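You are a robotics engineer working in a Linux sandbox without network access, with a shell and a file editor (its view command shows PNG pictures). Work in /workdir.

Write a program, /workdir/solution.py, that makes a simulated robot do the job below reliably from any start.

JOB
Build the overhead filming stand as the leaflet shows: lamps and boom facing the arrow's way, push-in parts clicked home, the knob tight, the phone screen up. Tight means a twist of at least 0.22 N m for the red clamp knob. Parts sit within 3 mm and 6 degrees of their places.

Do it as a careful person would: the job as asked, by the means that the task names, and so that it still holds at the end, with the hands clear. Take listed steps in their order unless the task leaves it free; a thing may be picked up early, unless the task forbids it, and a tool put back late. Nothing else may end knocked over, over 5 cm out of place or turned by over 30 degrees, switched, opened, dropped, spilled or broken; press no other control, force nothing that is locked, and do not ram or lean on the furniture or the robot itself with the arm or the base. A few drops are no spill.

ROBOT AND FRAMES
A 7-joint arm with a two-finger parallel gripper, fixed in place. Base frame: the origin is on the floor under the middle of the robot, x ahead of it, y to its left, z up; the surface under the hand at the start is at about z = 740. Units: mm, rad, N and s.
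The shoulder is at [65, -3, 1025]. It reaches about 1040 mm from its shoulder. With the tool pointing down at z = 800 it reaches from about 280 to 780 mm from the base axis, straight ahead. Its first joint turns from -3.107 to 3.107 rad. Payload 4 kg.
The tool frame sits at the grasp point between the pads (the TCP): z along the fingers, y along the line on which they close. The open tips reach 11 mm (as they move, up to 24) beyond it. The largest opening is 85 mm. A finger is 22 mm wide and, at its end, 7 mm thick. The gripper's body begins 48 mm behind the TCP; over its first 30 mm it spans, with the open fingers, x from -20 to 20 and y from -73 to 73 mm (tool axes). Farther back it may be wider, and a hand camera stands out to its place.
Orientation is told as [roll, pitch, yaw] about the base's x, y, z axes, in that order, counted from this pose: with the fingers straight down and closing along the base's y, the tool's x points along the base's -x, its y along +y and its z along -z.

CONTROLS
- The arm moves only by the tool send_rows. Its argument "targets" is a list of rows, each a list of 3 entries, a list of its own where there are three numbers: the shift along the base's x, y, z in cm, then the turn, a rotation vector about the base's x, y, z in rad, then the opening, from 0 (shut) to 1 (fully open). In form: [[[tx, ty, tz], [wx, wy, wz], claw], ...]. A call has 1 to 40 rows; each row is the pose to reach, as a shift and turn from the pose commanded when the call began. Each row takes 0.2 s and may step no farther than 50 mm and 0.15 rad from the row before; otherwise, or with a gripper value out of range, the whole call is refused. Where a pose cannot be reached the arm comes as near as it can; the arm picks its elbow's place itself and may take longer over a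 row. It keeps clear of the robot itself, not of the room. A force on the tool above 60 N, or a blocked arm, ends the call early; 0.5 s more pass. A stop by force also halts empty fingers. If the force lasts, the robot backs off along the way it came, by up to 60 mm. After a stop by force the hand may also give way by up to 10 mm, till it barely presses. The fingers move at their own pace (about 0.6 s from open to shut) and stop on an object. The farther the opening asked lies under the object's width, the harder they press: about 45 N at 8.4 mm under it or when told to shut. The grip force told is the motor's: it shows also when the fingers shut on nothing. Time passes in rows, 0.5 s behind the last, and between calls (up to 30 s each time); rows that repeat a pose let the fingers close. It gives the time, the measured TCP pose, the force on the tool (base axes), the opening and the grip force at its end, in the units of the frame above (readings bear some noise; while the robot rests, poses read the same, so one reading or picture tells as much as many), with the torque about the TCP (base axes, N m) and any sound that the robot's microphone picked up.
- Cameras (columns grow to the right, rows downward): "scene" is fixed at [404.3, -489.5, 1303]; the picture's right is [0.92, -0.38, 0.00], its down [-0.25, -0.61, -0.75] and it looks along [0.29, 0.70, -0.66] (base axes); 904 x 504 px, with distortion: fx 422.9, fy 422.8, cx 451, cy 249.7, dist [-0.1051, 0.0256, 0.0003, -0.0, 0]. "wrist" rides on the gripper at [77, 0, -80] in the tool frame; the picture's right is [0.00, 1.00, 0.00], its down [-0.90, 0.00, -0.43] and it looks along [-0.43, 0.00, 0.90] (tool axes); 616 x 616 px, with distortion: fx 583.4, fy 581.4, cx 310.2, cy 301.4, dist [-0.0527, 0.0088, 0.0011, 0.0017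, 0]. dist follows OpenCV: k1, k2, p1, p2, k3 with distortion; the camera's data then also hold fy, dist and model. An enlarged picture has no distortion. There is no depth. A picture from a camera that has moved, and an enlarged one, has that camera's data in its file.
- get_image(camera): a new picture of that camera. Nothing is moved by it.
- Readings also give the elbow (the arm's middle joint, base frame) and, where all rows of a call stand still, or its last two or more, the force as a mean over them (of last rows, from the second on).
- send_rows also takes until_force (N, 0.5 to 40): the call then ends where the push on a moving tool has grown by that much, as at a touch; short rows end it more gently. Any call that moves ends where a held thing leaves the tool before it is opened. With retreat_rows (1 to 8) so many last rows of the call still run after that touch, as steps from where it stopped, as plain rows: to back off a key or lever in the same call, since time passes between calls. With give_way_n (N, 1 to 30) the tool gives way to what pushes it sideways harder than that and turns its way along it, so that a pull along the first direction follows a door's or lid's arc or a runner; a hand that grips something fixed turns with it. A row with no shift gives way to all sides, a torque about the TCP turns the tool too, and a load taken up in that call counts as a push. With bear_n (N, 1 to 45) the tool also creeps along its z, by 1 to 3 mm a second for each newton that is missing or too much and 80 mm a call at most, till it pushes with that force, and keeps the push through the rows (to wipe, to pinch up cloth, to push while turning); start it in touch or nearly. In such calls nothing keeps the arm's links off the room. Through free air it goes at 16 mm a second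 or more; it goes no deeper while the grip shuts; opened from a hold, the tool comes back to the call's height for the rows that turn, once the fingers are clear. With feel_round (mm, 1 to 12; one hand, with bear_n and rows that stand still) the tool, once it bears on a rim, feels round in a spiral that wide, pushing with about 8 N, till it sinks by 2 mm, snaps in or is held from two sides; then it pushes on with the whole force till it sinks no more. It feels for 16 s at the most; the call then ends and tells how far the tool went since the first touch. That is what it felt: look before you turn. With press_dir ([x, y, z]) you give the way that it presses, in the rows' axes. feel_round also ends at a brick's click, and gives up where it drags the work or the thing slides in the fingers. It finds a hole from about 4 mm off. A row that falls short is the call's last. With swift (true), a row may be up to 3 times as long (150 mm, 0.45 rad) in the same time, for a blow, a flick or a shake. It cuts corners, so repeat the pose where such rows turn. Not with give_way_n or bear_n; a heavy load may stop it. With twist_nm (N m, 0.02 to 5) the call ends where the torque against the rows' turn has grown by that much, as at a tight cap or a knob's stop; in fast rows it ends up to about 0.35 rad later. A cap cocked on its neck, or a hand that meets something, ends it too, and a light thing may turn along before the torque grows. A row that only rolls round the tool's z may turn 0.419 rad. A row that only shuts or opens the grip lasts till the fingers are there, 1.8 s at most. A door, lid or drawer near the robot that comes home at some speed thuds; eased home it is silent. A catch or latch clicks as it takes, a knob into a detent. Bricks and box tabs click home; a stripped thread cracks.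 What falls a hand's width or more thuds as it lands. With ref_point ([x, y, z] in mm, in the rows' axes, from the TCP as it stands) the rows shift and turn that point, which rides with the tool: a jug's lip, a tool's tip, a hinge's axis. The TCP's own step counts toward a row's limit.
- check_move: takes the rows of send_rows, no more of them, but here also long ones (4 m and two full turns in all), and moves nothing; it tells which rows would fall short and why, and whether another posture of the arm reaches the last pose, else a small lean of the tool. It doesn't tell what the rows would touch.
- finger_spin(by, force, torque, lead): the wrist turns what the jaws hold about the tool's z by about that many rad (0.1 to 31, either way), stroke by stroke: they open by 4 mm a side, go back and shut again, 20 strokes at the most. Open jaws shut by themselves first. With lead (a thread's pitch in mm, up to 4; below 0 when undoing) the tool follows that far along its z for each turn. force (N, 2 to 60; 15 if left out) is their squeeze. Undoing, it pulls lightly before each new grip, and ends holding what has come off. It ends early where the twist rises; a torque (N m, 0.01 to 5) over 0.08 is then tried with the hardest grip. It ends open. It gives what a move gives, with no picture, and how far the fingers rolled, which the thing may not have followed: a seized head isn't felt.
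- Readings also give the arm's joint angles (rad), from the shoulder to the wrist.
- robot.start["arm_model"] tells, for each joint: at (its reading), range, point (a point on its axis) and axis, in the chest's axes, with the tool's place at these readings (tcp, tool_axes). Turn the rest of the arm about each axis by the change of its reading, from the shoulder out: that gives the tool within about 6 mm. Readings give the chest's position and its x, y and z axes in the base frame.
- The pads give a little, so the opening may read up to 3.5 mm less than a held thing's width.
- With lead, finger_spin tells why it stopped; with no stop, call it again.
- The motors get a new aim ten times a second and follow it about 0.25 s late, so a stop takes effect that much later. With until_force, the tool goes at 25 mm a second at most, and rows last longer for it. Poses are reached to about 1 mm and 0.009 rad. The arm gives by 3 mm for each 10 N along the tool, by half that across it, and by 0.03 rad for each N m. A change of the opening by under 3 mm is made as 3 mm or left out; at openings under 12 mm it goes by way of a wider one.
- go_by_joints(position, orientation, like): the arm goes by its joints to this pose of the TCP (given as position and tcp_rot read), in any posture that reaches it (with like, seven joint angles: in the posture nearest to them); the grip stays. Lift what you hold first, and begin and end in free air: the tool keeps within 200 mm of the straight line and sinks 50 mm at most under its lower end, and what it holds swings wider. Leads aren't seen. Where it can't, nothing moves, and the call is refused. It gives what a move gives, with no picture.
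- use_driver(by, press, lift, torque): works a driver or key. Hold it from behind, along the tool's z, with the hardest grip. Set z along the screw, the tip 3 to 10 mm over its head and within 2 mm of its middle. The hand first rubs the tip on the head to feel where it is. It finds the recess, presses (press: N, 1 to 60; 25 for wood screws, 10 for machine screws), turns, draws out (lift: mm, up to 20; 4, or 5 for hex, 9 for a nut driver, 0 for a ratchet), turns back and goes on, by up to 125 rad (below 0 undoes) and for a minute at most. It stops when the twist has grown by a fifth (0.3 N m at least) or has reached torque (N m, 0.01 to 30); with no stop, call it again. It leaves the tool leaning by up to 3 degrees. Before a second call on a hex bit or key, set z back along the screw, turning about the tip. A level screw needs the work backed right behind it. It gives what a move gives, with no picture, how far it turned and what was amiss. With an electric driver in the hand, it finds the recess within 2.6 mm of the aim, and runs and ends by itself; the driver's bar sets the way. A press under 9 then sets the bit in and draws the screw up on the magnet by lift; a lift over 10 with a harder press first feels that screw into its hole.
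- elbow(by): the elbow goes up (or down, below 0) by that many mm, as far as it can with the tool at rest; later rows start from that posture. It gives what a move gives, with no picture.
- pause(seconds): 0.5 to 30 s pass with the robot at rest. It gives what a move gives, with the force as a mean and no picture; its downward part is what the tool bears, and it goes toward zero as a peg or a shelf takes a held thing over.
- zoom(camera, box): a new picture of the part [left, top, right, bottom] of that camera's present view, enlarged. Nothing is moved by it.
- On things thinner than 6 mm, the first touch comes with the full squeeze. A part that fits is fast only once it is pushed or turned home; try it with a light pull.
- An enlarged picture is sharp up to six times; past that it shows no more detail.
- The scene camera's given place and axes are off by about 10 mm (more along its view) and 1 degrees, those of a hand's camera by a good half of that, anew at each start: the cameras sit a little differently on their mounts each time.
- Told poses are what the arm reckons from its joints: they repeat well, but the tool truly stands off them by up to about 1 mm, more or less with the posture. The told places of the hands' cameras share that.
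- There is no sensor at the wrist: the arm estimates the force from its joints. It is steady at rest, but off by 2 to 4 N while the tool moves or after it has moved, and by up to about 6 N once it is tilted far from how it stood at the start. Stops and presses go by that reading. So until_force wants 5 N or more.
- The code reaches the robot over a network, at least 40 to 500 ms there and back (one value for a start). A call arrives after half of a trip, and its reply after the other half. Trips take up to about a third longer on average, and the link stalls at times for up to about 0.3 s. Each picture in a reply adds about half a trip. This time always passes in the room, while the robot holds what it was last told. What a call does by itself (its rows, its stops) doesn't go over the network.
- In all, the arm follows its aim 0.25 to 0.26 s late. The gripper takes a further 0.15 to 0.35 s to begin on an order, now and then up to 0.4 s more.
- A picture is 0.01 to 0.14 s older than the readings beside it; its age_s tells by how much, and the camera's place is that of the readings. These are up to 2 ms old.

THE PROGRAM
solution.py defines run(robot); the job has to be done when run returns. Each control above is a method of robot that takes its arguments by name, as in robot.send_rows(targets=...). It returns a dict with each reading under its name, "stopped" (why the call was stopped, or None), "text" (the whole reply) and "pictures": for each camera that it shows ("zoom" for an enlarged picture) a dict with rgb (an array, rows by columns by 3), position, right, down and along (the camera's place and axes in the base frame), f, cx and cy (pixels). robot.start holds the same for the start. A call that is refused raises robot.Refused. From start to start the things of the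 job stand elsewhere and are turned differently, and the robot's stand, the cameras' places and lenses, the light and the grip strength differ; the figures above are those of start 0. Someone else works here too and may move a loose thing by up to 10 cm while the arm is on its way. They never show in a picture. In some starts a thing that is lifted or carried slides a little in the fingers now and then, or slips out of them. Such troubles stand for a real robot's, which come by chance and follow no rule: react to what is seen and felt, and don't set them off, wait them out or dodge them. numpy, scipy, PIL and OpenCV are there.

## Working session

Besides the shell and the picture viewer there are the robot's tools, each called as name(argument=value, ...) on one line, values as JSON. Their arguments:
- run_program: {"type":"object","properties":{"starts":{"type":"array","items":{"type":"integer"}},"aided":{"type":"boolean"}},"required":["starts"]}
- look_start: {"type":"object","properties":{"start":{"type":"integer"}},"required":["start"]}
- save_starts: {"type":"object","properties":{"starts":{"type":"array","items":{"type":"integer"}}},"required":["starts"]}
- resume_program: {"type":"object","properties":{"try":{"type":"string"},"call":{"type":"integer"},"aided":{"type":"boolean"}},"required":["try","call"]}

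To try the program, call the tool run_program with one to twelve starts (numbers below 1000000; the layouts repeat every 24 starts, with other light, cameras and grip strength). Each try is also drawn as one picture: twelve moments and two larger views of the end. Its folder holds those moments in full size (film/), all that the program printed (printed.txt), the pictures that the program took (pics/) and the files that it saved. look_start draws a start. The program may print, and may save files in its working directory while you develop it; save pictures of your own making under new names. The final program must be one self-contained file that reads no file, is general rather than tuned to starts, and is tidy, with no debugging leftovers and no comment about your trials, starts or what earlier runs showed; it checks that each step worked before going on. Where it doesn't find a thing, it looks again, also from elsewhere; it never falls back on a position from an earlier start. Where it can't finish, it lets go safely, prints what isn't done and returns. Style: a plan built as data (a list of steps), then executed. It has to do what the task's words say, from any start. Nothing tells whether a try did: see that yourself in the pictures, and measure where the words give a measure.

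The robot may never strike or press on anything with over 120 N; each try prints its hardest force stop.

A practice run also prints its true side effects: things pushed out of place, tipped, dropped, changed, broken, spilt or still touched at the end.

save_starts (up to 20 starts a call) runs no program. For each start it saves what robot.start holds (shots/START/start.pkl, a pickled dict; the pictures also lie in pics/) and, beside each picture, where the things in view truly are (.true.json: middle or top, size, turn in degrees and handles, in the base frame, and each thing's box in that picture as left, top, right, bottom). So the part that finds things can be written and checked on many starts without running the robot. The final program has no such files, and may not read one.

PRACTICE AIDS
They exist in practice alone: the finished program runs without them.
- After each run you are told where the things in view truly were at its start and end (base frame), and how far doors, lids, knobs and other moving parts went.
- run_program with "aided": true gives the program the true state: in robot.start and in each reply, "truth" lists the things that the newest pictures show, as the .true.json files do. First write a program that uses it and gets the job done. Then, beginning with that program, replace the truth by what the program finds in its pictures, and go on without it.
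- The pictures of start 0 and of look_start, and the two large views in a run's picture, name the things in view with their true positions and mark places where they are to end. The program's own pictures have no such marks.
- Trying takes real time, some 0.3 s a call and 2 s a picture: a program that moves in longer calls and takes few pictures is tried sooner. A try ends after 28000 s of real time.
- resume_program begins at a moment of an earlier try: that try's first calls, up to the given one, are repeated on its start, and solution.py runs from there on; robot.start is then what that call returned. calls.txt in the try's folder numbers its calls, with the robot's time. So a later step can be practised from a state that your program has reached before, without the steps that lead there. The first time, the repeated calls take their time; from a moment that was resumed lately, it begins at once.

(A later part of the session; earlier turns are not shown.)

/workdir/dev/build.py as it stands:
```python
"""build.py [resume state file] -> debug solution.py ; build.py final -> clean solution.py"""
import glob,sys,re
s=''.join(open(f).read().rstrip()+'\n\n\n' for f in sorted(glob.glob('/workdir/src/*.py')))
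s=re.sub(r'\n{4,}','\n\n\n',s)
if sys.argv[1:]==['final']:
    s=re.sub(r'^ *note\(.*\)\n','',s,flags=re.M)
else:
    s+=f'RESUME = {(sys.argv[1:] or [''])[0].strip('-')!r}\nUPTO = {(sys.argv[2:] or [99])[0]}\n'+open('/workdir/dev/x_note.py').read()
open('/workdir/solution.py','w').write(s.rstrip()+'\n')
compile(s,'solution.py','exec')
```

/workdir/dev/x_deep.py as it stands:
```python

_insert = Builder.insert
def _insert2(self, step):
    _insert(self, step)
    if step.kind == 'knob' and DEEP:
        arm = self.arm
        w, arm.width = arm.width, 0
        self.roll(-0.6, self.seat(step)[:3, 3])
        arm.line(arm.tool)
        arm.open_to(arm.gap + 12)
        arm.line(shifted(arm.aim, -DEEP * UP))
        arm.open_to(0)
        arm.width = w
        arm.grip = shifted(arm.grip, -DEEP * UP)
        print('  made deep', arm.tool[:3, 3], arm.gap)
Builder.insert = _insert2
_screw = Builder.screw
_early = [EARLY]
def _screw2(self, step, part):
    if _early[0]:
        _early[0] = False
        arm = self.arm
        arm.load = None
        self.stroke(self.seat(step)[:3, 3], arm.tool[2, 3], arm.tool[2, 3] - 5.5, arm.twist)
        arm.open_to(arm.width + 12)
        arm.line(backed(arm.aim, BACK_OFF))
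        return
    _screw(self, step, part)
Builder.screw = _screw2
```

```bash
cd /workdir; grep -v "^      >" runs/038_start100/notes.txt | cut -c1-200 | tail -42; grep -c "pop" runs/038_start100/notes.txt; python3 dev/build.py /workdir/runs/034_start99/state5.pkl 6; echo "DEEP, EARLY = 7, False" >> solution.py; cat dev/x_deep.py | grep -v "self.roll(-0.6" >> solution.py
```

```text
STEP 5 knob after call 207 t 430.8 wall 0 cpu 1 {}
  [1] locate knob m 0.65 d [ 0.27 -0.01 -0.67] [-0.   0.   0.2] at [472.02 187.45 749.15] rpy [-0.  -0.   4.6]
  grasp cost 0.00 w 40.6 skew 0.00 open 60.6 grip [-0.   -0.   26.48] rpy [ 0.  0. 45.]
  [2] before grasp knob m 0.83 d [ 0.31 -0.06  0.31] [ 0.3 -0.2 -0.1] at [472.33 187.38 749.46] rpy [  0.2   0.3 -85.5]
  [3] in hand knob m 0.76 d [ 0.52  0.08 -0.24] [ 0.2 -0.2 -0.2] at [550.09  10.54 969.19] rpy [  0.4   0.1 -90. ]
  [4] host column m 0.87 d [0.26 0.01 0.24] [ 0.  0. -0.] at [575.19 -14.8  762.31] rpy [  0.   -0.  -89.8]
  [5] in hand knob m 0.76 d [-0.03 -0.02  0.05] [-0.1 -0.1  0. ] at [575.19 -14.88 934.15] rpy [  0.   0. -90.]
  [6] host column m 0.41 d [-0.23 -0.04 -0.02] [0. 0. 0.] at [574.97 -14.83 762.29] rpy [  0.   -0.  -89.8]
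  lowered 5.63
  [7] in hand knob m 0.78 d [-0.11 -0.16  0.26] [ 0.1 -0.3 -0.1] at [575.45 -14.71 928.76] rpy [  0.4   0.2 -90.1]
  [8] host column m 0.43 d [ 0.15 -0.05  0.01] [ 0.  0. -0.] at [575.12 -14.88 762.3 ] rpy [  0.   -0.  -89.8]
  misfit 0.37 5.46 0.01
  twists [0.03] 5.8
  [9] inspect knob m 0.62 d [-0.53 -0.42 -0.46] [-0.3  0.8 12.6] at [574.92 -15.12 928.3 ] rpy [ -0.5  -0.  -77.5]
  [10] stand boom m 0.83 d [ 0.19 -0.46 -0.36] [-0.1  0.1 -0.2] at [575.52 -15.11 903.41] rpy [  0.5   2.4 -89.7]
  result 0.32 5.0 0.01
trouble: the knob is not in its place
  why 
  [11] locate knob m 0.59 d [0.06 0.47 0.44] [ 0.1 -0.5  0.2] at [574.99 -14.66 928.74] rpy [  0.   -0.  -77.2]
  grasp cost 0.00 w 40.6 skew 0.00 open 60.6 grip [-0.   -0.   26.48] rpy [ 0.  0. 15.]
  [12] before grasp knob m 0.80 d [-0.21 -0.24 -0.3 ] [-0.4 -0.1 -0.1] at [574.78 -14.9  928.44] rpy [ -0.   -0.4 -77.4]
  twists [0.01 0.15 0.15] 6.4
  stroke 0.03 0 [-0.42 -0.43  4.82] [1.8, 1.6, -0.5] 52.9
  twists [0.09 0.11] 6.5
  stroke 0.04 0 [0.48 0.07 5.02] [0.5, 2.2, -1.3] 52.9
  twists [-0.03 -0.08] 7.2
  stroke 0.03 0 [0.58 0.17 4.22] [0.9, 1.9, -0.7] 52.9
  twists [-0.13  0.1 ] 5.7
  stroke 0.04 0 [ 0.48 -0.13  2.82] [0.0, 2.0, -0.5] 52.9
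  twists [-0.11  0.04] 6.1
  stroke 0.04 0 [ 0.48 -0.13  2.22] [0.2, 1.9, -0.6] 52.9
  twists [-0.08 -0.11] 7.5
  stroke 0.03 0 [0.68 0.37 1.82] [0.6, 2.4, -0.7] 52.9
  twists [ 0.04 -0.05 -0.13 -0.05 -0.05  0.03 -0.05  0.08 -0.02 -0.03 -0.12  0.01 -0.01 -0.02 -0.07] 6.9
  stroke 0.04 0 [0.48 0.17 0.72] [0.7, 1.3, -0.1] 52.9
  twists [-0.12 -0.06  0.02 -0.04  0.01  0.05  0.12 -0.04  0.03  0.14 -0.02  0.06 -0.03 -0.    0.05  0.08  0.12  0.36] 2.7
  stroke 0.33 0 [ 0.48 -0.63  0.32] [1.3, -0.2, -2.3] 52.9
  [13] inspect knob m 0.59 d [ 0.36 -0.29 -5.99] [  0.2   0.3 -14.7] at [575.14 -15.19 922.45] rpy [ -0.3  -0.2 -92. ]
  [14] stand boom m 0.81 d [-0.38 -0.12 -0.8 ] [-2.4  0.  -0.6] at [575.14 -15.23 902.61] rpy [  0.4   0.  -90.3]
  result 0.32 -0.84 0.01
left []
0
```

resume_program(try="034_start99", call=220, aided=true)

```text
start 99: the program ran to its end; ended at 806 s after 252 calls; force stops 0; side effects: none; picture: runs/039_start99/film.png
truly, at the start (base frame, mm): steel counterweight middle [587.0, -70.0, 756.0], turned -48.0 degrees; steel counterweight middle [509.0, 138.0, 754.0], turned 95.0 degrees; wooden boom middle [740.0, -204.0, 776.0], turned -90.0 degrees; red phone middle [605.0, -285.0, 762.0], turned -90.0 degrees; small fill lamp middle [711.0, 262.0, 795.0], turned -148.0 degrees; small fill lamp middle [759.0, 369.0, 786.0], turned 162.0 degrees; small microphone middle [680.0, 193.0, 791.0], turned -159.0 degrees; square column middle [740.0, 89.0, 833.0], turned 69.0 degrees; red clamp knob middle [379.0, 142.0, 747.0], turned -77.0 degrees; yellow phone cradle middle [605.0, -180.0, 762.0], turned -90.0 degrees; blue iron foot middle [625.0, 43.0, 769.0], turned -90.0 degrees; filming stand parts board middle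 [645.0, 5.0, 756.0], turned -90.0 degrees
truly, at the end (base frame, mm): steel counterweight middle [440.0, -198.0, 747.0], turned -35.0 degrees; steel counterweight middle [508.0, 138.0, 754.0], turned 95.0 degrees; wooden boom middle [624.0, 12.0, 929.0], turned -91.0 degrees; red phone middle [605.0, -285.0, 762.0], turned -90.0 degrees; small fill lamp middle [670.0, 0.0, 808.0], turned -89.0 degrees; small fill lamp middle [580.0, 0.0, 808.0], turned -90.0 degrees; small microphone middle [582.0, 84.0, 804.0], turned -158.0 degrees; square column middle [625.0, 36.0, 845.0], turned 90.0 degrees; red clamp knob middle [625.0, 36.0, 929.0], turned -9.0 degrees; yellow phone cradle middle [605.0, -180.0, 762.0], turned -90.0 degrees; blue iron foot middle [625.0, 44.0, 769.0], turned -90.0 degrees
left []
```

```bash
cd /workdir; grep -v "^      >" runs/039_start99/notes.txt | cut -c1-200 | tail -28; grep -c "pop" runs/039_start99/notes.txt; grep -h "heard" runs/039_start99/notes.txt | cut -c1-200
```

```text
  [7] in hand knob m 0.74 d [-0.01 -0.    0.01] [ 0.3 -0.2  0. ] at [624.2   35.95 928.72] rpy [  0.3   0.5 -89.9]
  [8] host column m 0.40 d [-0.16  0.13  0.02] [ 0.  0. -0.] at [623.61  36.23 762.  ] rpy [ -0.1   0.1 -89.6]
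  misfit 0.2 5.72 0.01
  made deep [624.   35.7 947.1] 40.3
  twists [] 2.2
  stroke 0.0 0 [ 0.67 -0.44  4.14] [-1.3, -1.3, 2.1] 52.5
  twists [-0.02  0.02  0.   -0.01 -0.12 -0.15 -0.09 -0.21 -0.04 -0.1   0.1  -0.13 -0.24 -0.06 -0.09 -0.17 -0.04] 5.4
  stroke -0.07 0 [1.07 0.06 1.44] [-0.8, -0.8, 0.9] 52.5
  twists [ 0.    0.06 -0.1  -0.21 -0.03 -0.1   0.04 -0.01  0.    0.   -0.01 -0.1  -0.07 -0.08 -0.03 -0.13 -0.04 -0.04] 4.7
  stroke 0.06 0 [ 0.87 -0.54  4.34] [-0.5, -0.7, 0.0] 52.5
  twists [-0.15 -0.02  0.05 -0.08 -0.03 -0.01  0.03  0.11 -0.14  0.   -0.12 -0.09  0.05  0.17  0.02 -0.13 -0.09 -0.12  0.1  -0.06] 5.9
  stroke 0.03 0 [0.87 0.06 4.34] [-0.2, -1.3, 1.2] 52.5
  twists [ 0.02 -0.08 -0.02 -0.04 -0.01 -0.13 -0.05 -0.09  0.15 -0.05  0.2  -0.06  0.07  0.06 -0.13 -0.09  0.12  0.02 -0.16] 6.8
  stroke -0.09 0 [0.77 0.06 4.54] [-0.3, -0.5, 0.8] 52.5
  twists [ 0.04  0.01 -0.04 -0.18  0.02 -0.04  0.16  0.2   0.12 -0.12  0.01  0.16  0.04 -0.2  -0.1   0.02  0.02  0.14  0.01  0.02  0.12  0.08 -0.04] 5.2
  stroke 0.15 0 [0.77 0.36 4.24] [-0.7, -0.9, 0.3] 52.5
  twists [ 0.09 -0.04  0.05  0.22  0.03  0.    0.01 -0.1   0.08  0.09 -0.03  0.03  0.16  0.07 -0.04  0.11 -0.13  0.18  0.02  0.11 -0.01 -0.02 -0.01] 6.0
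  stroke 0.05 0 [0.87 0.36 4.44] [-1.4, -1.2, 1.1] 52.7
  twists [-0.07  0.1   0.1  -0.09  0.    0.    0.05  0.06  0.14 -0.05  0.12  0.11  0.03 -0.04  0.2   0.26  0.18  0.17  0.04 -0.08  0.18  0.12 -0.04  0.22] 5.1
  stroke 0.05 0 [0.87 0.36 4.24] [0.7, -1.5, -0.2] 52.7
  twists [ 0.08 -0.04  0.06  0.04 -0.1   0.12  0.07  0.08  0.16 -0.01 -0.2   0.14 -0.04 -0.14  0.1   0.05  0.16 -0.08  0.04  0.18  0.05  0.01  0.13] 6.3
  stroke 0.03 0 [0.87 0.36 4.34] [-1.4, -0.9, 0.9] 52.7
  twists [0.12 0.02 0.05 0.12 0.28 0.34 0.42 0.5 ] 5.5
  stroke 0.56 0 [ 1.27 -0.54  5.24] [-0.6, -1.3, -0.3] 52.7
  [9] inspect knob m 0.61 d [-0.76  0.52 -5.97] [-0.8  0.7 20.8] at [623.45  36.47 922.75] rpy [ -0.6  -0.2 -69. ]
  [10] stand boom m 0.78 d [-0.9   0.23 -0.28] [-2.2  0.  -0.6] at [623.16  36.43 903.04] rpy [  0.1   0.1 -90.4]
  result 0.79 -0.25 0.01
left []
0
```

```bash
cd /workdir
python3 dev/build.py; mkdir -p old/src_040; cp src/* old/src_040/
```

```text
(no output)
```

run_program(starts=[121,122,123,124,125,126,127,128,129,130,131,132])

```text
start 121: the program ran to its end; ended at 1091 s after 585 calls; force stops 0; side effects: none; picture: runs/040_start121/film.png
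truly, at the start (base frame, mm): steel counterweight middle [555.0, 252.0, 756.0], turned 88.0 degrees; steel counterweight middle [404.0, 157.0, 747.0], turned -172.0 degrees; wooden boom middle [758.0, -62.0, 776.0], turned 96.0 degrees; red phone middle [605.0, -285.0, 762.0], turned -90.0 degrees; small fill lamp middle [769.0, 324.0, 795.0], turned -92.0 degrees; small fill lamp middle [767.0, 244.0, 795.0], turned -170.0 degrees; small microphone middle [754.0, 111.0, 791.0], turned -70.0 degrees; square column middle [655.0, -69.0, 833.0], turned 14.0 degrees; red clamp knob middle [635.0, 245.0, 756.0], turned -90.0 degrees; yellow phone cradle middle [557.0, -153.0, 761.0], turned -32.0 degrees; blue iron foot middle [625.0, 43.0, 769.0], turned -90.0 degrees; filming stand parts board middle [645.0, 5.0, 756.0], turned -90.0 degrees
truly, at the end (base frame, mm): steel counterweight middle [626.0, 101.0, 929.0], turned 83.0 degrees; steel counterweight middle [626.0, 101.0, 943.0], turned -178.0 degrees; wooden boom middle [625.0, 12.0, 929.0], turned -90.0 degrees; red phone middle [624.0, -68.0, 931.0], turned -91.0 degrees; small fill lamp middle [580.0, 0.0, 808.0], turned -90.0 degrees; small fill lamp middle [670.0, 0.0, 808.0], turned -90.0 degrees; small microphone middle [583.0, 84.0, 804.0], turned -63.0 degrees; square column middle [625.0, 35.0, 845.0], turned 0.0 degrees; red clamp knob middle [625.0, 35.0, 929.0], turned -2.0 degrees; yellow phone cradle middle [624.0, -68.0, 922.0], turned -91.0 degrees; blue iron foot middle [625.0, 44.0, 769.0], turned -90.0 degrees
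trouble: the phone slipped
trouble: the phone slipped
the stand is built

start 122: the program ran to its end; ended at 1229 s after 502 calls; force stops 0; side effects: none; picture: runs/040_start122/film.png
truly, at the start (base frame, mm): steel counterweight middle [533.0, 151.0, 756.0], turned -136.0 degrees; steel counterweight middle [537.0, -75.0, 756.0], turned 53.0 degrees; wooden boom middle [691.0, -131.0, 776.0], turned -77.0 degrees; red phone middle [555.0, -285.0, 762.0], turned -90.0 degrees; small fill lamp middle [719.0, 373.0, 786.0], turned 158.0 degrees; small fill lamp middle [710.0, 286.0, 795.0], turned 17.0 degrees; small microphone middle [582.0, 229.0, 791.0], turned 141.0 degrees; square column middle [779.0, 55.0, 815.0], turned -125.0 degrees; red clamp knob middle [472.0, 246.0, 756.0], turned 29.0 degrees; yellow phone cradle middle [511.0, -152.0, 761.0], turned -90.0 degrees; blue iron foot middle [575.0, 43.0, 769.0], turned -90.0 degrees; filming stand parts board middle [595.0, 5.0, 756.0], turned -90.0 degrees
truly, at the end (base frame, mm): steel counterweight middle [576.0, 101.0, 929.0], turned -137.0 degrees; steel counterweight middle [576.0, 100.0, 943.0], turned 62.0 degrees; wooden boom middle [576.0, 11.0, 929.0], turned -90.0 degrees; red phone middle [575.0, -69.0, 931.0], turned -91.0 degrees; small fill lamp middle [621.0, -1.0, 808.0], turned -91.0 degrees; small fill lamp middle [531.0, -1.0, 808.0], turned -90.0 degrees; small microphone middle [533.0, 83.0, 804.0], turned 141.0 degrees; square column middle [576.0, 35.0, 845.0], turned -180.0 degrees; red clamp knob middle [576.0, 35.0, 929.0], turned 111.0 degrees; yellow phone cradle middle [575.0, -69.0, 922.0], turned 90.0 degrees; blue iron foot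 middle [576.0, 43.0, 769.0], turned -90.0 degrees
the stand is built

start 123: the program ran to its end; ended at 1069 s after 461 calls; force stops 0; side effects: none; picture: runs/040_start123/film.png
truly, at the start (base frame, mm): steel counterweight middle [587.0, -70.0, 756.0], turned -48.0 degrees; steel counterweight middle [509.0, 138.0, 754.0], turned 95.0 degrees; wooden boom middle [740.0, -204.0, 776.0], turned -90.0 degrees; red phone middle [605.0, -285.0, 762.0], turned -90.0 degrees; small fill lamp middle [711.0, 262.0, 795.0], turned -148.0 degrees; small fill lamp middle [759.0, 369.0, 786.0], turned 162.0 degrees; small microphone middle [680.0, 193.0, 791.0], turned -159.0 degrees; square column middle [740.0, 89.0, 833.0], turned 69.0 degrees; red clamp knob middle [379.0, 142.0, 747.0], turned -77.0 degrees; yellow phone cradle middle [605.0, -180.0, 762.0], turned -90.0 degrees; filming stand parts board middle [645.0, 5.0, 756.0], turned -90.0 degrees; blue iron foot middle [625.0, 43.0, 769.0], turned -90.0 degrees
truly, at the end (base frame, mm): steel counterweight middle [626.0, 101.0, 929.0], turned -37.0 degrees; steel counterweight middle [626.0, 101.0, 943.0], turned 99.0 degrees; wooden boom middle [625.0, 12.0, 929.0], turned -90.0 degrees; red phone middle [625.0, -69.0, 931.0], turned -90.0 degrees; small fill lamp middle [670.0, 0.0, 808.0], turned -90.0 degrees; small fill lamp middle [580.0, 0.0, 808.0], turned -90.0 degrees; small microphone middle [583.0, 84.0, 804.0], turned -153.0 degrees; square column middle [625.0, 35.0, 845.0], turned 90.0 degrees; red clamp knob middle [625.0, 35.0, 929.0], turned -4.0 degrees; yellow phone cradle middle [625.0, -68.0, 922.0], turned -90.0 degrees; blue iron foot middle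 [625.0, 44.0, 769.0], turned -90.0 degrees
the stand is built

start 124: the program ran to its end; ended at 1120 s after 515 calls; force stops 0; side effects: none; picture: runs/040_start124/film.png
truly, at the start (base frame, mm): steel counterweight middle [552.0, 116.0, 756.0], turned -58.0 degrees; steel counterweight middle [474.0, 98.0, 756.0], turned 21.0 degrees; wooden boom middle [637.0, -145.0, 776.0], turned -169.0 degrees; red phone middle [555.0, -335.0, 762.0], turned -90.0 degrees; small fill lamp middle [701.0, 201.0, 795.0], turned 30.0 degrees; small fill lamp middle [732.0, 283.0, 786.0], turned 154.0 degrees; small microphone middle [701.0, -71.0, 791.0], turned 42.0 degrees; square column middle [701.0, 25.0, 833.0], turned -122.0 degrees; red clamp knob middle [472.0, 187.0, 756.0], turned -116.0 degrees; yellow phone cradle middle [442.0, -169.0, 752.0], turned 17.0 degrees; blue iron foot middle [575.0, -7.0, 769.0], turned -90.0 degrees; filming stand parts board middle [595.0, -45.0, 756.0], turned -90.0 degrees
truly, at the end (base frame, mm): steel counterweight middle [576.0, 51.0, 943.0], turned -44.0 degrees; steel counterweight middle [576.0, 51.0, 929.0], turned 20.0 degrees; wooden boom middle [575.0, -38.0, 929.0], turned -91.0 degrees; red phone middle [574.0, -118.0, 931.0], turned -91.0 degrees; small fill lamp middle [530.0, -50.0, 808.0], turned -91.0 degrees; small fill lamp middle [620.0, -51.0, 808.0], turned -90.0 degrees; small microphone middle [533.0, 34.0, 804.0], turned 29.0 degrees; square column middle [575.0, -15.0, 845.0], turned -90.0 degrees; red clamp knob middle [575.0, -15.0, 929.0], turned -38.0 degrees; yellow phone cradle middle [574.0, -118.0, 922.0], turned 89.0 degrees; blue iron foot middle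 [576.0, -6.0, 769.0], turned -90.0 degrees
trouble: the fingers closed to 0.0 mm on the cradle
the stand is built

start 125: the program ran to its end; ended at 990 s after 536 calls; force stops 0; side effects: none; picture: runs/040_start125/film.png
truly, at the start (base frame, mm): steel counterweight middle [535.0, 186.0, 756.0], turned 33.0 degrees; steel counterweight middle [387.0, 209.0, 747.0], turned 87.0 degrees; wooden boom middle [749.0, -9.0, 776.0], turned -78.0 degrees; red phone middle [605.0, -285.0, 762.0], turned -90.0 degrees; small fill lamp middle [687.0, 242.0, 795.0], turned -55.0 degrees; small fill lamp middle [781.0, 272.0, 786.0], turned 91.0 degrees; small microphone middle [759.0, -149.0, 791.0], turned 171.0 degrees; square column middle [661.0, -58.0, 833.0], turned -84.0 degrees; red clamp knob middle [400.0, 128.0, 747.0], turned 157.0 degrees; yellow phone cradle middle [584.0, -151.0, 761.0], turned -169.0 degrees; filming stand parts board middle [645.0, 5.0, 756.0], turned -90.0 degrees; blue iron foot middle [625.0, 43.0, 769.0], turned -90.0 degrees
truly, at the end (base frame, mm): steel counterweight middle [626.0, 101.0, 929.0], turned 26.0 degrees; steel counterweight middle [626.0, 101.0, 943.0], turned 77.0 degrees; wooden boom middle [626.0, 12.0, 929.0], turned -90.0 degrees; red phone middle [625.0, -68.0, 931.0], turned -90.0 degrees; small fill lamp middle [671.0, 0.0, 808.0], turned -90.0 degrees; small fill lamp middle [581.0, 0.0, 808.0], turned -90.0 degrees; small microphone middle [583.0, 84.0, 804.0], turned 166.0 degrees; square column middle [626.0, 35.0, 845.0], turned -90.0 degrees; red clamp knob middle [626.0, 35.0, 929.0], turned -129.0 degrees; yellow phone cradle middle [625.0, -68.0, 922.0],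 turned -90.0 degrees; blue iron foot middle [626.0, 44.0, 769.0], turned -90.0 degrees
the stand is built

start 126: the program ran to its end; ended at 1095 s after 571 calls; force stops 0; side effects: none; picture: runs/040_start126/film.png
truly, at the start (base frame, mm): steel counterweight middle [224.0, -407.0, 753.0], turned -38.0 degrees; steel counterweight middle [323.0, -453.0, 756.0], turned 157.0 degrees; wooden boom middle [31.0, -646.0, 776.0], turned -178.0 degrees; red phone middle [-235.0, -505.0, 762.0], turned -180.0 degrees; small fill lamp middle [413.0, -639.0, 786.0], turned 0.0 degrees; small fill lamp middle [357.0, -653.0, 795.0], turned -97.0 degrees; small microphone middle [263.0, -668.0, 791.0], turned -39.0 degrees; square column middle [196.0, -547.0, 833.0], turned -12.0 degrees; red clamp knob middle [304.0, -546.0, 756.0], turned 35.0 degrees; yellow phone cradle middle [-117.0, -409.0, 760.0], turned 35.0 degrees; blue iron foot middle [93.0, -525.0, 769.0], turned -180.0 degrees; filming stand parts board middle [55.0, -545.0, 756.0], turned -180.0 degrees
truly, at the end (base frame, mm): steel counterweight middle [151.0, -526.0, 943.0], turned -38.0 degrees; steel counterweight middle [151.0, -526.0, 929.0], turned 154.0 degrees; wooden boom middle [61.0, -525.0, 929.0], turned 179.0 degrees; red phone middle [-18.0, -523.0, 931.0], turned 179.0 degrees; small fill lamp middle [50.0, -480.0, 808.0], turned 179.0 degrees; small fill lamp middle [49.0, -570.0, 808.0], turned 180.0 degrees; small microphone middle [134.0, -483.0, 804.0], turned -45.0 degrees; square column middle [85.0, -525.0, 845.0], turned 0.0 degrees; red clamp knob middle [85.0, -525.0, 929.0], turned 108.0 degrees; yellow phone cradle middle [-19.0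, -523.0, 922.0], turned -1.0 degrees; blue iron foot middle [93.0, -525.0, 769.0], turned 180.0 degrees
trouble: the boom did not go in
the stand is built

start 127: the program ran to its end; ended at 804 s after 425 calls; force stops 0; side effects: none; picture: runs/040_start127/film.png
truly, at the start (base frame, mm): steel counterweight middle [518.0, 270.0, 756.0], turned 102.0 degrees; steel counterweight middle [445.0, 151.0, 747.0], turned 24.0 degrees; wooden boom middle [690.0, -204.0, 776.0], turned -90.0 degrees; red phone middle [555.0, -285.0, 762.0], turned -90.0 degrees; small fill lamp middle [670.0, 344.0, 795.0], turned -11.0 degrees; small fill lamp middle [719.0, 295.0, 795.0], turned 169.0 degrees; small microphone middle [706.0, 54.0, 791.0], turned -65.0 degrees; square column middle [629.0, 174.0, 833.0], turned -10.0 degrees; red clamp knob middle [394.0, 266.0, 747.0], turned 80.0 degrees; yellow phone cradle middle [447.0, -156.0, 752.0], turned 48.0 degrees
truly, at the end (base frame, mm): steel counterweight middle [575.0, 101.0, 943.0], turned 99.0 degrees; steel counterweight middle [576.0, 101.0, 929.0], turned 20.0 degrees; wooden boom middle [575.0, 12.0, 929.0], turned -90.0 degrees; red phone middle [574.0, -68.0, 931.0], turned -91.0 degrees; small fill lamp middle [620.0, -1.0, 808.0], turned -90.0 degrees; small fill lamp middle [530.0, 0.0, 808.0], turned -90.0 degrees; small microphone middle [533.0, 84.0, 804.0], turned -70.0 degrees; square column middle [575.0, 35.0, 845.0], turned 0.0 degrees; red clamp knob middle [575.0, 35.0, 929.0], turned 168.0 degrees; yellow phone cradle middle [574.0, -68.0, 922.0], turned 89.0 degrees; blue iron foot middle [575.0, 43.0, 769.0], turned -90.0 degrees
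the stand is built

start 128: the program ran to its end; ended at 941 s after 464 calls; force stops 0; side effects: none; picture: runs/040_start128/film.png
truly, at the start (base frame, mm): steel counterweight middle [520.0, 58.0, 756.0], turned -76.0 degrees; steel counterweight middle [514.0, 173.0, 756.0], turned 23.0 degrees; wooden boom middle [690.0, -304.0, 776.0], turned -90.0 degrees; red phone middle [555.0, -385.0, 762.0], turned -90.0 degrees; small fill lamp middle [696.0, 267.0, 786.0], turned 160.0 degrees; small fill lamp middle [715.0, 172.0, 795.0], turned -38.0 degrees; small microphone middle [722.0, 48.0, 791.0], turned 5.0 degrees; square column middle [691.0, 114.0, 833.0], turned 12.0 degrees; red clamp knob middle [599.0, 175.0, 756.0], turned 93.0 degrees; yellow phone cradle middle [448.0, -215.0, 752.0], turned 36.0 degrees
truly, at the end (base frame, mm): steel counterweight middle [576.0, 1.0, 943.0], turned -102.0 degrees; steel counterweight middle [576.0, 1.0, 929.0], turned 42.0 degrees; wooden boom middle [575.0, -89.0, 929.0], turned -91.0 degrees; red phone middle [575.0, -169.0, 931.0], turned -91.0 degrees; small fill lamp middle [620.0, -101.0, 808.0], turned -90.0 degrees; small fill lamp middle [530.0, -101.0, 808.0], turned -91.0 degrees; small microphone middle [533.0, -17.0, 804.0], turned 6.0 degrees; square column middle [576.0, -65.0, 845.0], turned 0.0 degrees; red clamp knob middle [576.0, -65.0, 929.0], turned 170.0 degrees; yellow phone cradle middle [574.0, -169.0, 922.0], turned 89.0 degrees; blue iron foot middle [576.0, -57.0, 769.0], turned -90.0 degrees
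the stand is built

start 129: the program ran to its end; ended at 1232 s after 535 calls; force stops 0; side effects: none; picture: runs/040_start129/film.png
truly, at the start (base frame, mm): steel counterweight middle [517.0, 260.0, 756.0], turned 130.0 degrees; steel counterweight middle [431.0, 209.0, 747.0], turned -14.0 degrees; wooden boom middle [690.0, -204.0, 776.0], turned -90.0 degrees; red phone middle [555.0, -285.0, 762.0], turned -90.0 degrees; small fill lamp middle [610.0, 297.0, 759.0], turned 149.0 degrees; small fill lamp middle [597.0, 544.0, 750.0], turned 106.0 degrees; small microphone middle [721.0, 189.0, 791.0], turned 99.0 degrees; square column middle [691.0, 29.0, 833.0], turned 66.0 degrees; red clamp knob middle [458.0, 128.0, 754.0], turned 73.0 degrees; yellow phone cradle middle [446.0, -167.0, 752.0], turned 25.0 degrees
truly, at the end (base frame, mm): steel counterweight middle [577.0, 101.0, 929.0], turned 129.0 degrees; steel counterweight middle [577.0, 101.0, 943.0], turned -41.0 degrees; wooden boom middle [576.0, 11.0, 929.0], turned -90.0 degrees; red phone middle [575.0, -68.0, 931.0], turned -90.0 degrees; small fill lamp middle [531.0, -1.0, 808.0], turned -90.0 degrees; small fill lamp middle [621.0, -1.0, 808.0], turned -90.0 degrees; small microphone middle [533.0, 83.0, 804.0], turned 87.0 degrees; square column middle [576.0, 35.0, 845.0], turned 90.0 degrees; red clamp knob middle [576.0, 35.0, 929.0], turned 137.0 degrees; yellow phone cradle middle [576.0, -68.0, 922.0], turned 89.0 degrees; blue iron foot middle [576.0, 43.0, 769.0], turned -90.0 degrees
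trouble: the weight slipped
the stand is built

start 130: the program ran to its end; ended at 984 s after 452 calls; force stops 0; side effects: none; picture: runs/040_start130/film.png
truly, at the start (base frame, mm): steel counterweight middle [447.0, 107.0, 751.0], turned 86.0 degrees; steel counterweight middle [398.0, 208.0, 747.0], turned -123.0 degrees; wooden boom middle [696.0, -142.0, 776.0], turned 97.0 degrees; red phone middle [555.0, -385.0, 762.0], turned -90.0 degrees; small fill lamp middle [684.0, 164.0, 795.0], turned -93.0 degrees; small fill lamp middle [738.0, 185.0, 786.0], turned 145.0 degrees; small microphone middle [696.0, 44.0, 791.0], turned 96.0 degrees; square column middle [712.0, 104.0, 833.0], turned 85.0 degrees; red clamp knob middle [600.0, 164.0, 756.0], turned -37.0 degrees; yellow phone cradle middle [541.0, -232.0, 761.0], turned 45.0 degrees
truly, at the end (base frame, mm): steel counterweight middle [576.0, 1.0, 943.0], turned 93.0 degrees; steel counterweight middle [576.0, 1.0, 929.0], turned -139.0 degrees; wooden boom middle [575.0, -89.0, 929.0], turned -91.0 degrees; red phone middle [575.0, -168.0, 931.0], turned -90.0 degrees; small fill lamp middle [620.0, -101.0, 808.0], turned -90.0 degrees; small fill lamp middle [530.0, -100.0, 808.0], turned -89.0 degrees; small microphone middle [532.0, -16.0, 804.0], turned 88.0 degrees; square column middle [575.0, -65.0, 845.0], turned 90.0 degrees; red clamp knob middle [575.0, -65.0, 929.0], turned 51.0 degrees; yellow phone cradle middle [574.0, -169.0, 922.0], turned 89.0 degrees; blue iron foot middle [575.0, -57.0, 769.0], turned -90.0 degrees
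the stand is built

start 131: the program ran to its end; ended at 1084 s after 511 calls; force stops 0; side effects: none; picture: runs/040_start131/film.png
truly, at the start (base frame, mm): steel counterweight middle [471.0, 178.0, 756.0], turned -107.0 degrees; steel counterweight middle [543.0, 240.0, 756.0], turned -162.0 degrees; wooden boom middle [708.0, -206.0, 776.0], turned -84.0 degrees; red phone middle [555.0, -285.0, 762.0], turned -90.0 degrees; small fill lamp middle [618.0, 243.0, 795.0], turned 122.0 degrees; small fill lamp middle [678.0, 363.0, 786.0], turned -73.0 degrees; small microphone middle [664.0, -53.0, 791.0], turned -76.0 degrees; square column middle [600.0, -59.0, 833.0], turned 111.0 degrees; red clamp knob middle [345.0, 180.0, 747.0], turned -108.0 degrees; yellow phone cradle middle [492.0, -174.0, 761.0], turned 110.0 degrees; blue iron foot middle [575.0, 43.0, 769.0], turned -90.0 degrees; filming stand parts board middle [595.0, 5.0, 756.0], turned -90.0 degrees
truly, at the end (base frame, mm): steel counterweight middle [575.0, 102.0, 943.0], turned -117.0 degrees; steel counterweight middle [576.0, 102.0, 929.0], turned -160.0 degrees; wooden boom middle [575.0, 12.0, 929.0], turned -91.0 degrees; red phone middle [574.0, -68.0, 931.0], turned -91.0 degrees; small fill lamp middle [621.0, 0.0, 808.0], turned -90.0 degrees; small fill lamp middle [531.0, 0.0, 808.0], turned -90.0 degrees; small microphone middle [533.0, 84.0, 804.0], turned -88.0 degrees; square column middle [576.0, 36.0, 845.0], turned 90.0 degrees; red clamp knob middle [576.0, 36.0, 929.0], turned -33.0 degrees; yellow phone cradle middle [574.0, -68.0, 922.0], turned 89.0 degrees; blue iron foot middle [576.0, 44.0, 769.0], turned -90.0 degrees
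trouble: the lamp is not where it was
trouble: the weight is not where it was
trouble: the weight slipped
the stand is built

start 132: the program ran to its end; ended at 1065 s after 496 calls; force stops 0; side effects: none; picture: runs/040_start132/film.png
truly, at the start (base frame, mm): steel counterweight middle [353.0, 208.0, 747.0], turned 29.0 degrees; steel counterweight middle [521.0, 184.0, 756.0], turned -69.0 degrees; wooden boom middle [690.0, -204.0, 776.0], turned -90.0 degrees; red phone middle [555.0, -285.0, 762.0], turned -90.0 degrees; small fill lamp middle [652.0, 267.0, 795.0], turned 153.0 degrees; small fill lamp middle [919.0, 217.0, 750.0], turned -17.0 degrees; small microphone middle [697.0, 90.0, 759.0], turned -104.0 degrees; square column middle [583.0, 140.0, 833.0], turned 174.0 degrees; red clamp knob middle [585.0, 245.0, 756.0], turned -90.0 degrees; yellow phone cradle middle [517.0, -131.0, 761.0], turned -40.0 degrees; blue iron foot middle [575.0, 43.0, 769.0], turned -90.0 degrees
truly, at the end (base frame, mm): steel counterweight middle [576.0, 100.0, 943.0], turned 15.0 degrees; steel counterweight middle [576.0, 100.0, 929.0], turned -66.0 degrees; wooden boom middle [576.0, 11.0, 929.0], turned -90.0 degrees; red phone middle [575.0, -70.0, 931.0], turned -91.0 degrees; small fill lamp middle [621.0, -1.0, 808.0], turned -90.0 degrees; small fill lamp middle [531.0, -1.0, 808.0], turned -90.0 degrees; small microphone middle [533.0, 83.0, 804.0], turned -154.0 degrees; square column middle [576.0, 34.0, 845.0], turned 180.0 degrees; red clamp knob middle [576.0, 34.0, 929.0], turned -8.0 degrees; yellow phone cradle middle [575.0, -69.0, 922.0], turned 89.0 degrees; blue iron foot middle [576.0, 43.0, 769.0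], turned -90.0 degrees
the stand is built
```

```bash
cd /workdir; for d in runs/040_start*; do echo "$d: $(grep '  stroke' $d/notes.txt | tail -1 | cut -c1-40) snaps $(grep -o 'heard:[^|]*' $d/notes.txt | grep -o snap | wc -l) pops $(grep -o 'heard:[^|]*' $d/notes.txt | grep -o pop | wc -l) other: $(grep -o 'heard:[^|]*' $d/notes.txt | grep -v snap | sort | uniq -c | tr '\n' ' ') felt $(grep -c '  felt' $d/notes.txt)"; done; grep -n -B45 -A25 "did not go in" runs/040_start126/notes.txt | cut -c1-210
```

```text
runs/040_start121:   stroke 0.39 0 [1.11 0.39 2.46] [-2.2,  snaps 5 pops 0 other:       2 heard: thud   felt 0
runs/040_start122:   stroke 0.48 0 [ 0.8  -1.21  0.3 ] [1.0 snaps 5 pops 0 other:  felt 2
runs/040_start123:   stroke 0.42 0 [-0.21  0.43  0.  ] [-0. snaps 5 pops 0 other:  felt 1
runs/040_start124:   stroke 0.5 0 [ 0.65 -0.52  0.1 ] [0.8, snaps 5 pops 0 other:  felt 1
runs/040_start125:   stroke 0.5 0 [0.17 0.52 4.2 ] [-0.1, 1 snaps 5 pops 0 other:  felt 0
runs/040_start126:   stroke 0.61 0 [ 0.18 -0.1   0.7 ] [0.8 snaps 5 pops 0 other:  felt 1
runs/040_start127:   stroke 0.61 0 [ 0.33  0.03 -0.32] [0.2 snaps 5 pops 0 other:  felt 2
runs/040_start128:   stroke 0.52 0 [-0.64 -0.41  0.35] [-0. snaps 5 pops 0 other:  felt 0
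runs/040_start129:   stroke 0.67 0 [-0.16  1.31  0.09] [-0. snaps 5 pops 0 other:       1 heard: thud   felt 1
runs/040_start130:   stroke 0.53 0 [-0.99 -0.98  1.22] [-0. snaps 5 pops 0 other:  felt 1
runs/040_start131:   stroke 0.33 0 [ 0.85 -0.25 -0.4 ] [-0. snaps 5 pops 0 other:  felt 1
runs/040_start132:   stroke 0.55 0 [ 0.41 -0.1   0.79] [-0. snaps 5 pops 0 other:  felt 1
87-  [34] in hand column m 0.84 d [ 0.09 -0.02 -0.  ] [-0.  -0.   0.1] at [  85.85 -526.48  793.91] rpy [  0.3   0.2 179.9]
88-  [35] host foot m 0.85 d [-0.11 -0.12 -0.1 ] [-0.  0.  0.] at [  93.1  -525.58  749.58] rpy [   0.     0.1 -180. ]
89-      > 162 t 346.7 {'until_force': 7} F [0.3, 0.2, 4.0] Mz -0.24 gap 34.0 p [83.8, -525.1, 912.0] stopped in row 8: force; 
90-  lowered 1.37
91-  [36] in hand column m 0.83 d [-0.97  0.09 -0.13] [ 0.   0.4 -0.1] at [  84.01 -525.56  762.99] rpy [  0.3  -0.2 179.8]
92-  [37] host foot m 0.86 d [-0.02  0.25  0.11] [-0. -0.  0.] at [  93.08 -525.33  749.69] rpy [   0.1    0.1 -180. ]
93-  misfit 1.07 1.31 0.01
94-      > 170 t 357.9 {'until_force': 7} F [-2.2, 2.7, 2.5] Mz 0.15 gap 0.0 p [85.0, -524.5, 953.3] stopped in row 4: force; 
95-      > 171 t 361.0 {'bear_n': 13} F [-1.9, 2.5, 13.3] Mz 0.07 gap 0.0 p [84.9, -525.2, 953.0] 
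96-  pressed 13 -2.19 3 0
97-      > 172 t 364.2 {'bear_n': 17} F [-0.7, 4.5, 17.1] Mz 0.06 gap 0.0 p [85.2, -524.3, 952.2] heard: snap
98-  pressed 17 -2.99 4 0
99-  [38] inspect column m 0.71 d [ 0.31  0.07 -0.87] [ 0.3 -0.1 -0.2] at [  84.52 -525.41  761.93] rpy [  0.   -0.2 179.7]
100-  result 0.54 0.26 0.01
101-STEP 4 boom after call 179 t 379.0 wall 780 cpu 63 {'send_rows': 405, 'get_image': 83, 'zoom': 42, 'elbow': 3}
102-  [39] locate boom m 0.74 d [ 0.26 -0.13  0.23] [ 0.1 -0.  -0. ] at [  55.48 -645.05  750.68] rpy [   0.     0.  -178.2]
103-  grasp cost 0.29 w 32 skew 0.00 open 52 grip [31.05  0.   26.74] rpy [ 0.  10.3  0. ]
104-  [40] before grasp boom m 0.36 d [ 0.43  1.39 -0.2 ] [ 0.   0.1 -0. ] at [  55.91 -643.67  750.47] rpy [  -0.    -0.  -178.2]
105-  [41] in hand boom m 0.45 d [ 6.31 -0.52 -1.21] [ 0.   0.1 -0.2] at [  91.54 -560.07  967.49] rpy [  0.    0.1 180. ]
106-  [42] host column m 0.70 d [-0.09 -0.3   0.07] [-0. -0. -0.] at [  84.7  -525.67  761.87] rpy [  0.1  -0.1 179.8]
107-  [43] in hand boom m 0.37 d [0.16 0.06 0.38] [-0.  -0.3  0.1] at [  85.02 -525.87  932.77] rpy [  0.1  -0.1 179.6]
108-  [44] host column m 0.05 d [ 0.11 -0.16 -0.01] [0. 0. 0.] at [  84.81 -525.83  761.86] rpy [  0.1  -0.1 179.8]
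109-      > 196 t 411.5 {'until_force': 7} F [0.5, 3.3, -1.3] Mz -0.15 gap 32.0 p [48.3, -525.8, 956.7] stopped in row 3: force; 
110-  lowered 26.09
111-  [45] in hand boom m 0.32 d [-0.84 -0.29  0.27] [ 0.2 -2.1 -0.3] at [  84.06 -526.47  928.84] rpy [ -0.1   1.9 179.3]
112-  [46] host column m 0.04 d [ 0.47  0.06 -0.  ] [-0.  0.  0.] at [  85.17 -525.61  761.87] rpy [  0.1  -0.1 179.8]
113-  misfit 1.28 25.97 0.04
114-  [47] in hand boom m 0.38 d [0.94 0.3  1.94] [ 0.  -1.7  0.2] at [  85.01 -525.9   971.88] rpy [ -0.1   3.6 179.6]
115-  [48] host column m 0.02 d [ 0.09  0.   -0.  ] [ 0.  0. -0.] at [  84.79 -525.67  761.87] rpy [  0.1  -0.1 179.8]
116-  [49] in hand boom m 0.32 d [0.39 0.11 0.67] [ 0.  -0.7  0.1] at [  85.1  -524.92  933.59] rpy [   0.1    0.7 -180. ]
117-  [50] host column m 0.05 d [-0.28  0.01  0.01] [-0. -0.  0.] at [  84.41 -525.65  761.88] rpy [  0.1  -0.1 179.8]
118-      > 204 t 421.4 {'until_force': 7} F [-1.5, 1.5, -0.1] Mz 0.11 gap 32.0 p [49.2, -525.0, 955.5] stopped in row 3: force; 
119-  lowered 24.99
120-  [51] in hand boom m 0.32 d [0.09 0.01 0.78] [-0.1 -1.1  0.1] at [  84.74 -525.18  928.84] rpy [   0.1    1.1 -179.9]
121-  [52] host column m 0.05 d [-0.11  0.15  0.  ] [-0. -0.  0.] at [  84.59 -525.52  761.88] rpy [  0.1  -0.1 179.8]
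122-  misfit 0.36 25.96 0.02
123-  [53] in hand boom m 0.33 d [ 0.12 -0.01  0.16] [-0.  -0.2 -0. ] at [  84.83 -525.05  970.31] rpy [   0.2    1.3 -179.9]
124-  [54] host column m 0.07 d [ 1.57 -0.   -0.03] [0. 0. 0.] at [  86.27 -525.67  761.84] rpy [  0.1  -0.1 179.8]
125-  [55] in hand boom m 0.32 d [ 0.06 -0.01  0.07] [-0.  -0.1  0. ] at [  84.82 -525.    933.  ] rpy [   0.     0.  -179.9]
126-  [56] host column m 0.04 d [-0.15  0.12  0.01] [-0. -0.  0.] at [  84.55 -525.55  761.88] rpy [  0.1  -0.1 179.8]
127-      > 212 t 430.9 {'until_force': 7} F [-2.0, 1.7, 0.1] Mz 0.05 gap 32.0 p [50.1, -525.3, 956.2] stopped in row 3: force; 
128-  lowered 25.83
129-  [57] in hand boom m 0.31 d [0.01 0.01 0.49] [ 0.  -0.7  0. ] at [  84.98 -525.71  929.3 ] rpy [  0.1   0.7 179.7]
130-  [58] host column m 0.05 d [ 0.52  0.12 -0.02] [-0.  0. -0.] at [  85.22 -525.55  761.85] rpy [  0.1  -0.1 179.8]
131-  misfit 0.22 26.42 0.01
132:trouble: the boom did not go in
133-  why 
134-  [59] in hand boom m 0.34 d [0.27 0.03 0.76] [-0.  -0.1  0. ] at [ 476.19 -289.26  781.71] rpy [  0.   -0.1 180. ]
135-      > 221 t 449.6 {'until_force': 6} F [-1.3, 2.4, 1.7] Mz 0.04 gap 32.0 p [441.6, -289.5, 768.1] stopped in row 5: force; 
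136-  [60] locate boom m 0.30 d [ 1.41 -1.71 -3.74] [-1.8  0.8 -0.6] at [ 478.3  -291.62  737.53] rpy [  1.8  -1.  179.5]
137-  [61] search for ['boom'] in 4 views
138-  found boom 1 0.7 [ 375.8  -289.62  767.16]
139-  seek crad [-117 -410  761] t16; boom [ 376 -290  767] t0; phon [-235 -506  763] t0; knob [ 304 -546  756] t0; weig [ 323 -453  756] t0; weig [ 224 -407  754] t20
140-  [62] locate boom m 0.76 d [0.08 0.33 0.53] [ 0.  0. -0.] at [ 399.37 -289.3   740.69] rpy [   0.   -0. -180.]
141-  grasp cost 0.00 w 32 skew 0.00 open 52 grip [-0.    0.   27.01] rpy [ 0. -0.  0.]
142-  [63] before grasp boom m 0.88 d [ 0.68 -0.34  0.93] [ 0.2 -0.3 -0. ] at [ 400.05 -289.64  741.62] rpy [ -0.1   0.2 180. ]
143-  [64] in hand boom m 0.85 d [-0.23 -0.38 -1.03] [-0.1  0.3 -0.2] at [  84.23 -560.64  968.12] rpy [ -0.1  -0.3 179.5]
144-  [65] host column m 0.73 d [-0.01  0.04  0.04] [ 0. -0.  0.] at [  84.69 -525.63  761.91] rpy [  0.   -0.1 179.9]
145-  [66] in hand boom m 0.86 d [ 0.03 -0.02  0.02] [-0. -0.  0.] at [  84.88 -525.39  933.03] rpy [  -0.    -0.3 -180. ]
146-  [67] host column m 0.00 d [0. 0. 0.] [0. 0. 0.] at [  84.69 -525.63  761.91] rpy [  0.   -0.1 179.9]
147-  lowered -0.43
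148-  [68] in hand boom m 0.82 d [ 0.06 -0.02  0.01] [-0.  -0.1  0. ] at [  85.03 -526.02  902.88] rpy [ -0.    0.3 179.8]
149-  [69] host column m 0.35 d [ 0.2  -0.19  0.17] [0. 0. 0.] at [  84.89 -525.83  762.09] rpy [  0.   -0.1 179.9]
150-  misfit 0.31 -0.2 0.01
151-  [70] inspect boom m 0.77 d [-0.48  0.78  1.54] [-0.2 -2.4  0. ] at [  85.07 -525.46  904.04] rpy [  0.2   2.6 179.8]
152-  result 0.25 0.95 0.05
153-STEP 5 knob after call 261 t 533.6 wall 974 cpu 77 {'send_rows': 539, 'get_image': 107, 'zoom': 62, 'elbow': 3}
154-  [71] locate knob m 0.62 d [0.13 0.02 0.05] [ 0.  -0.  -0.2] at [ 304.39 -546.    749.32] rpy [0.  0.  4.4]
155-  grasp cost 0.00 w 40.6 skew 0.00 open 60.6 grip [-0.   -0.   26.48] rpy [ 0.  0. 15.]
156-  [72] before grasp knob m 0.80 d [-0.48  0.42 -0.43] [ 0.1 -0.2  0.3] at [ 303.91 -545.59  748.89] rpy [  -0.1    0.2 -175.3]
157-  [73] in hand knob m 0.74 d [0.31 0.56 0.37] [ 0.2 -0.6  0.1] at [  76.46 -491.54  970.43] rpy [  -0.1    0.5 -179.8]
```

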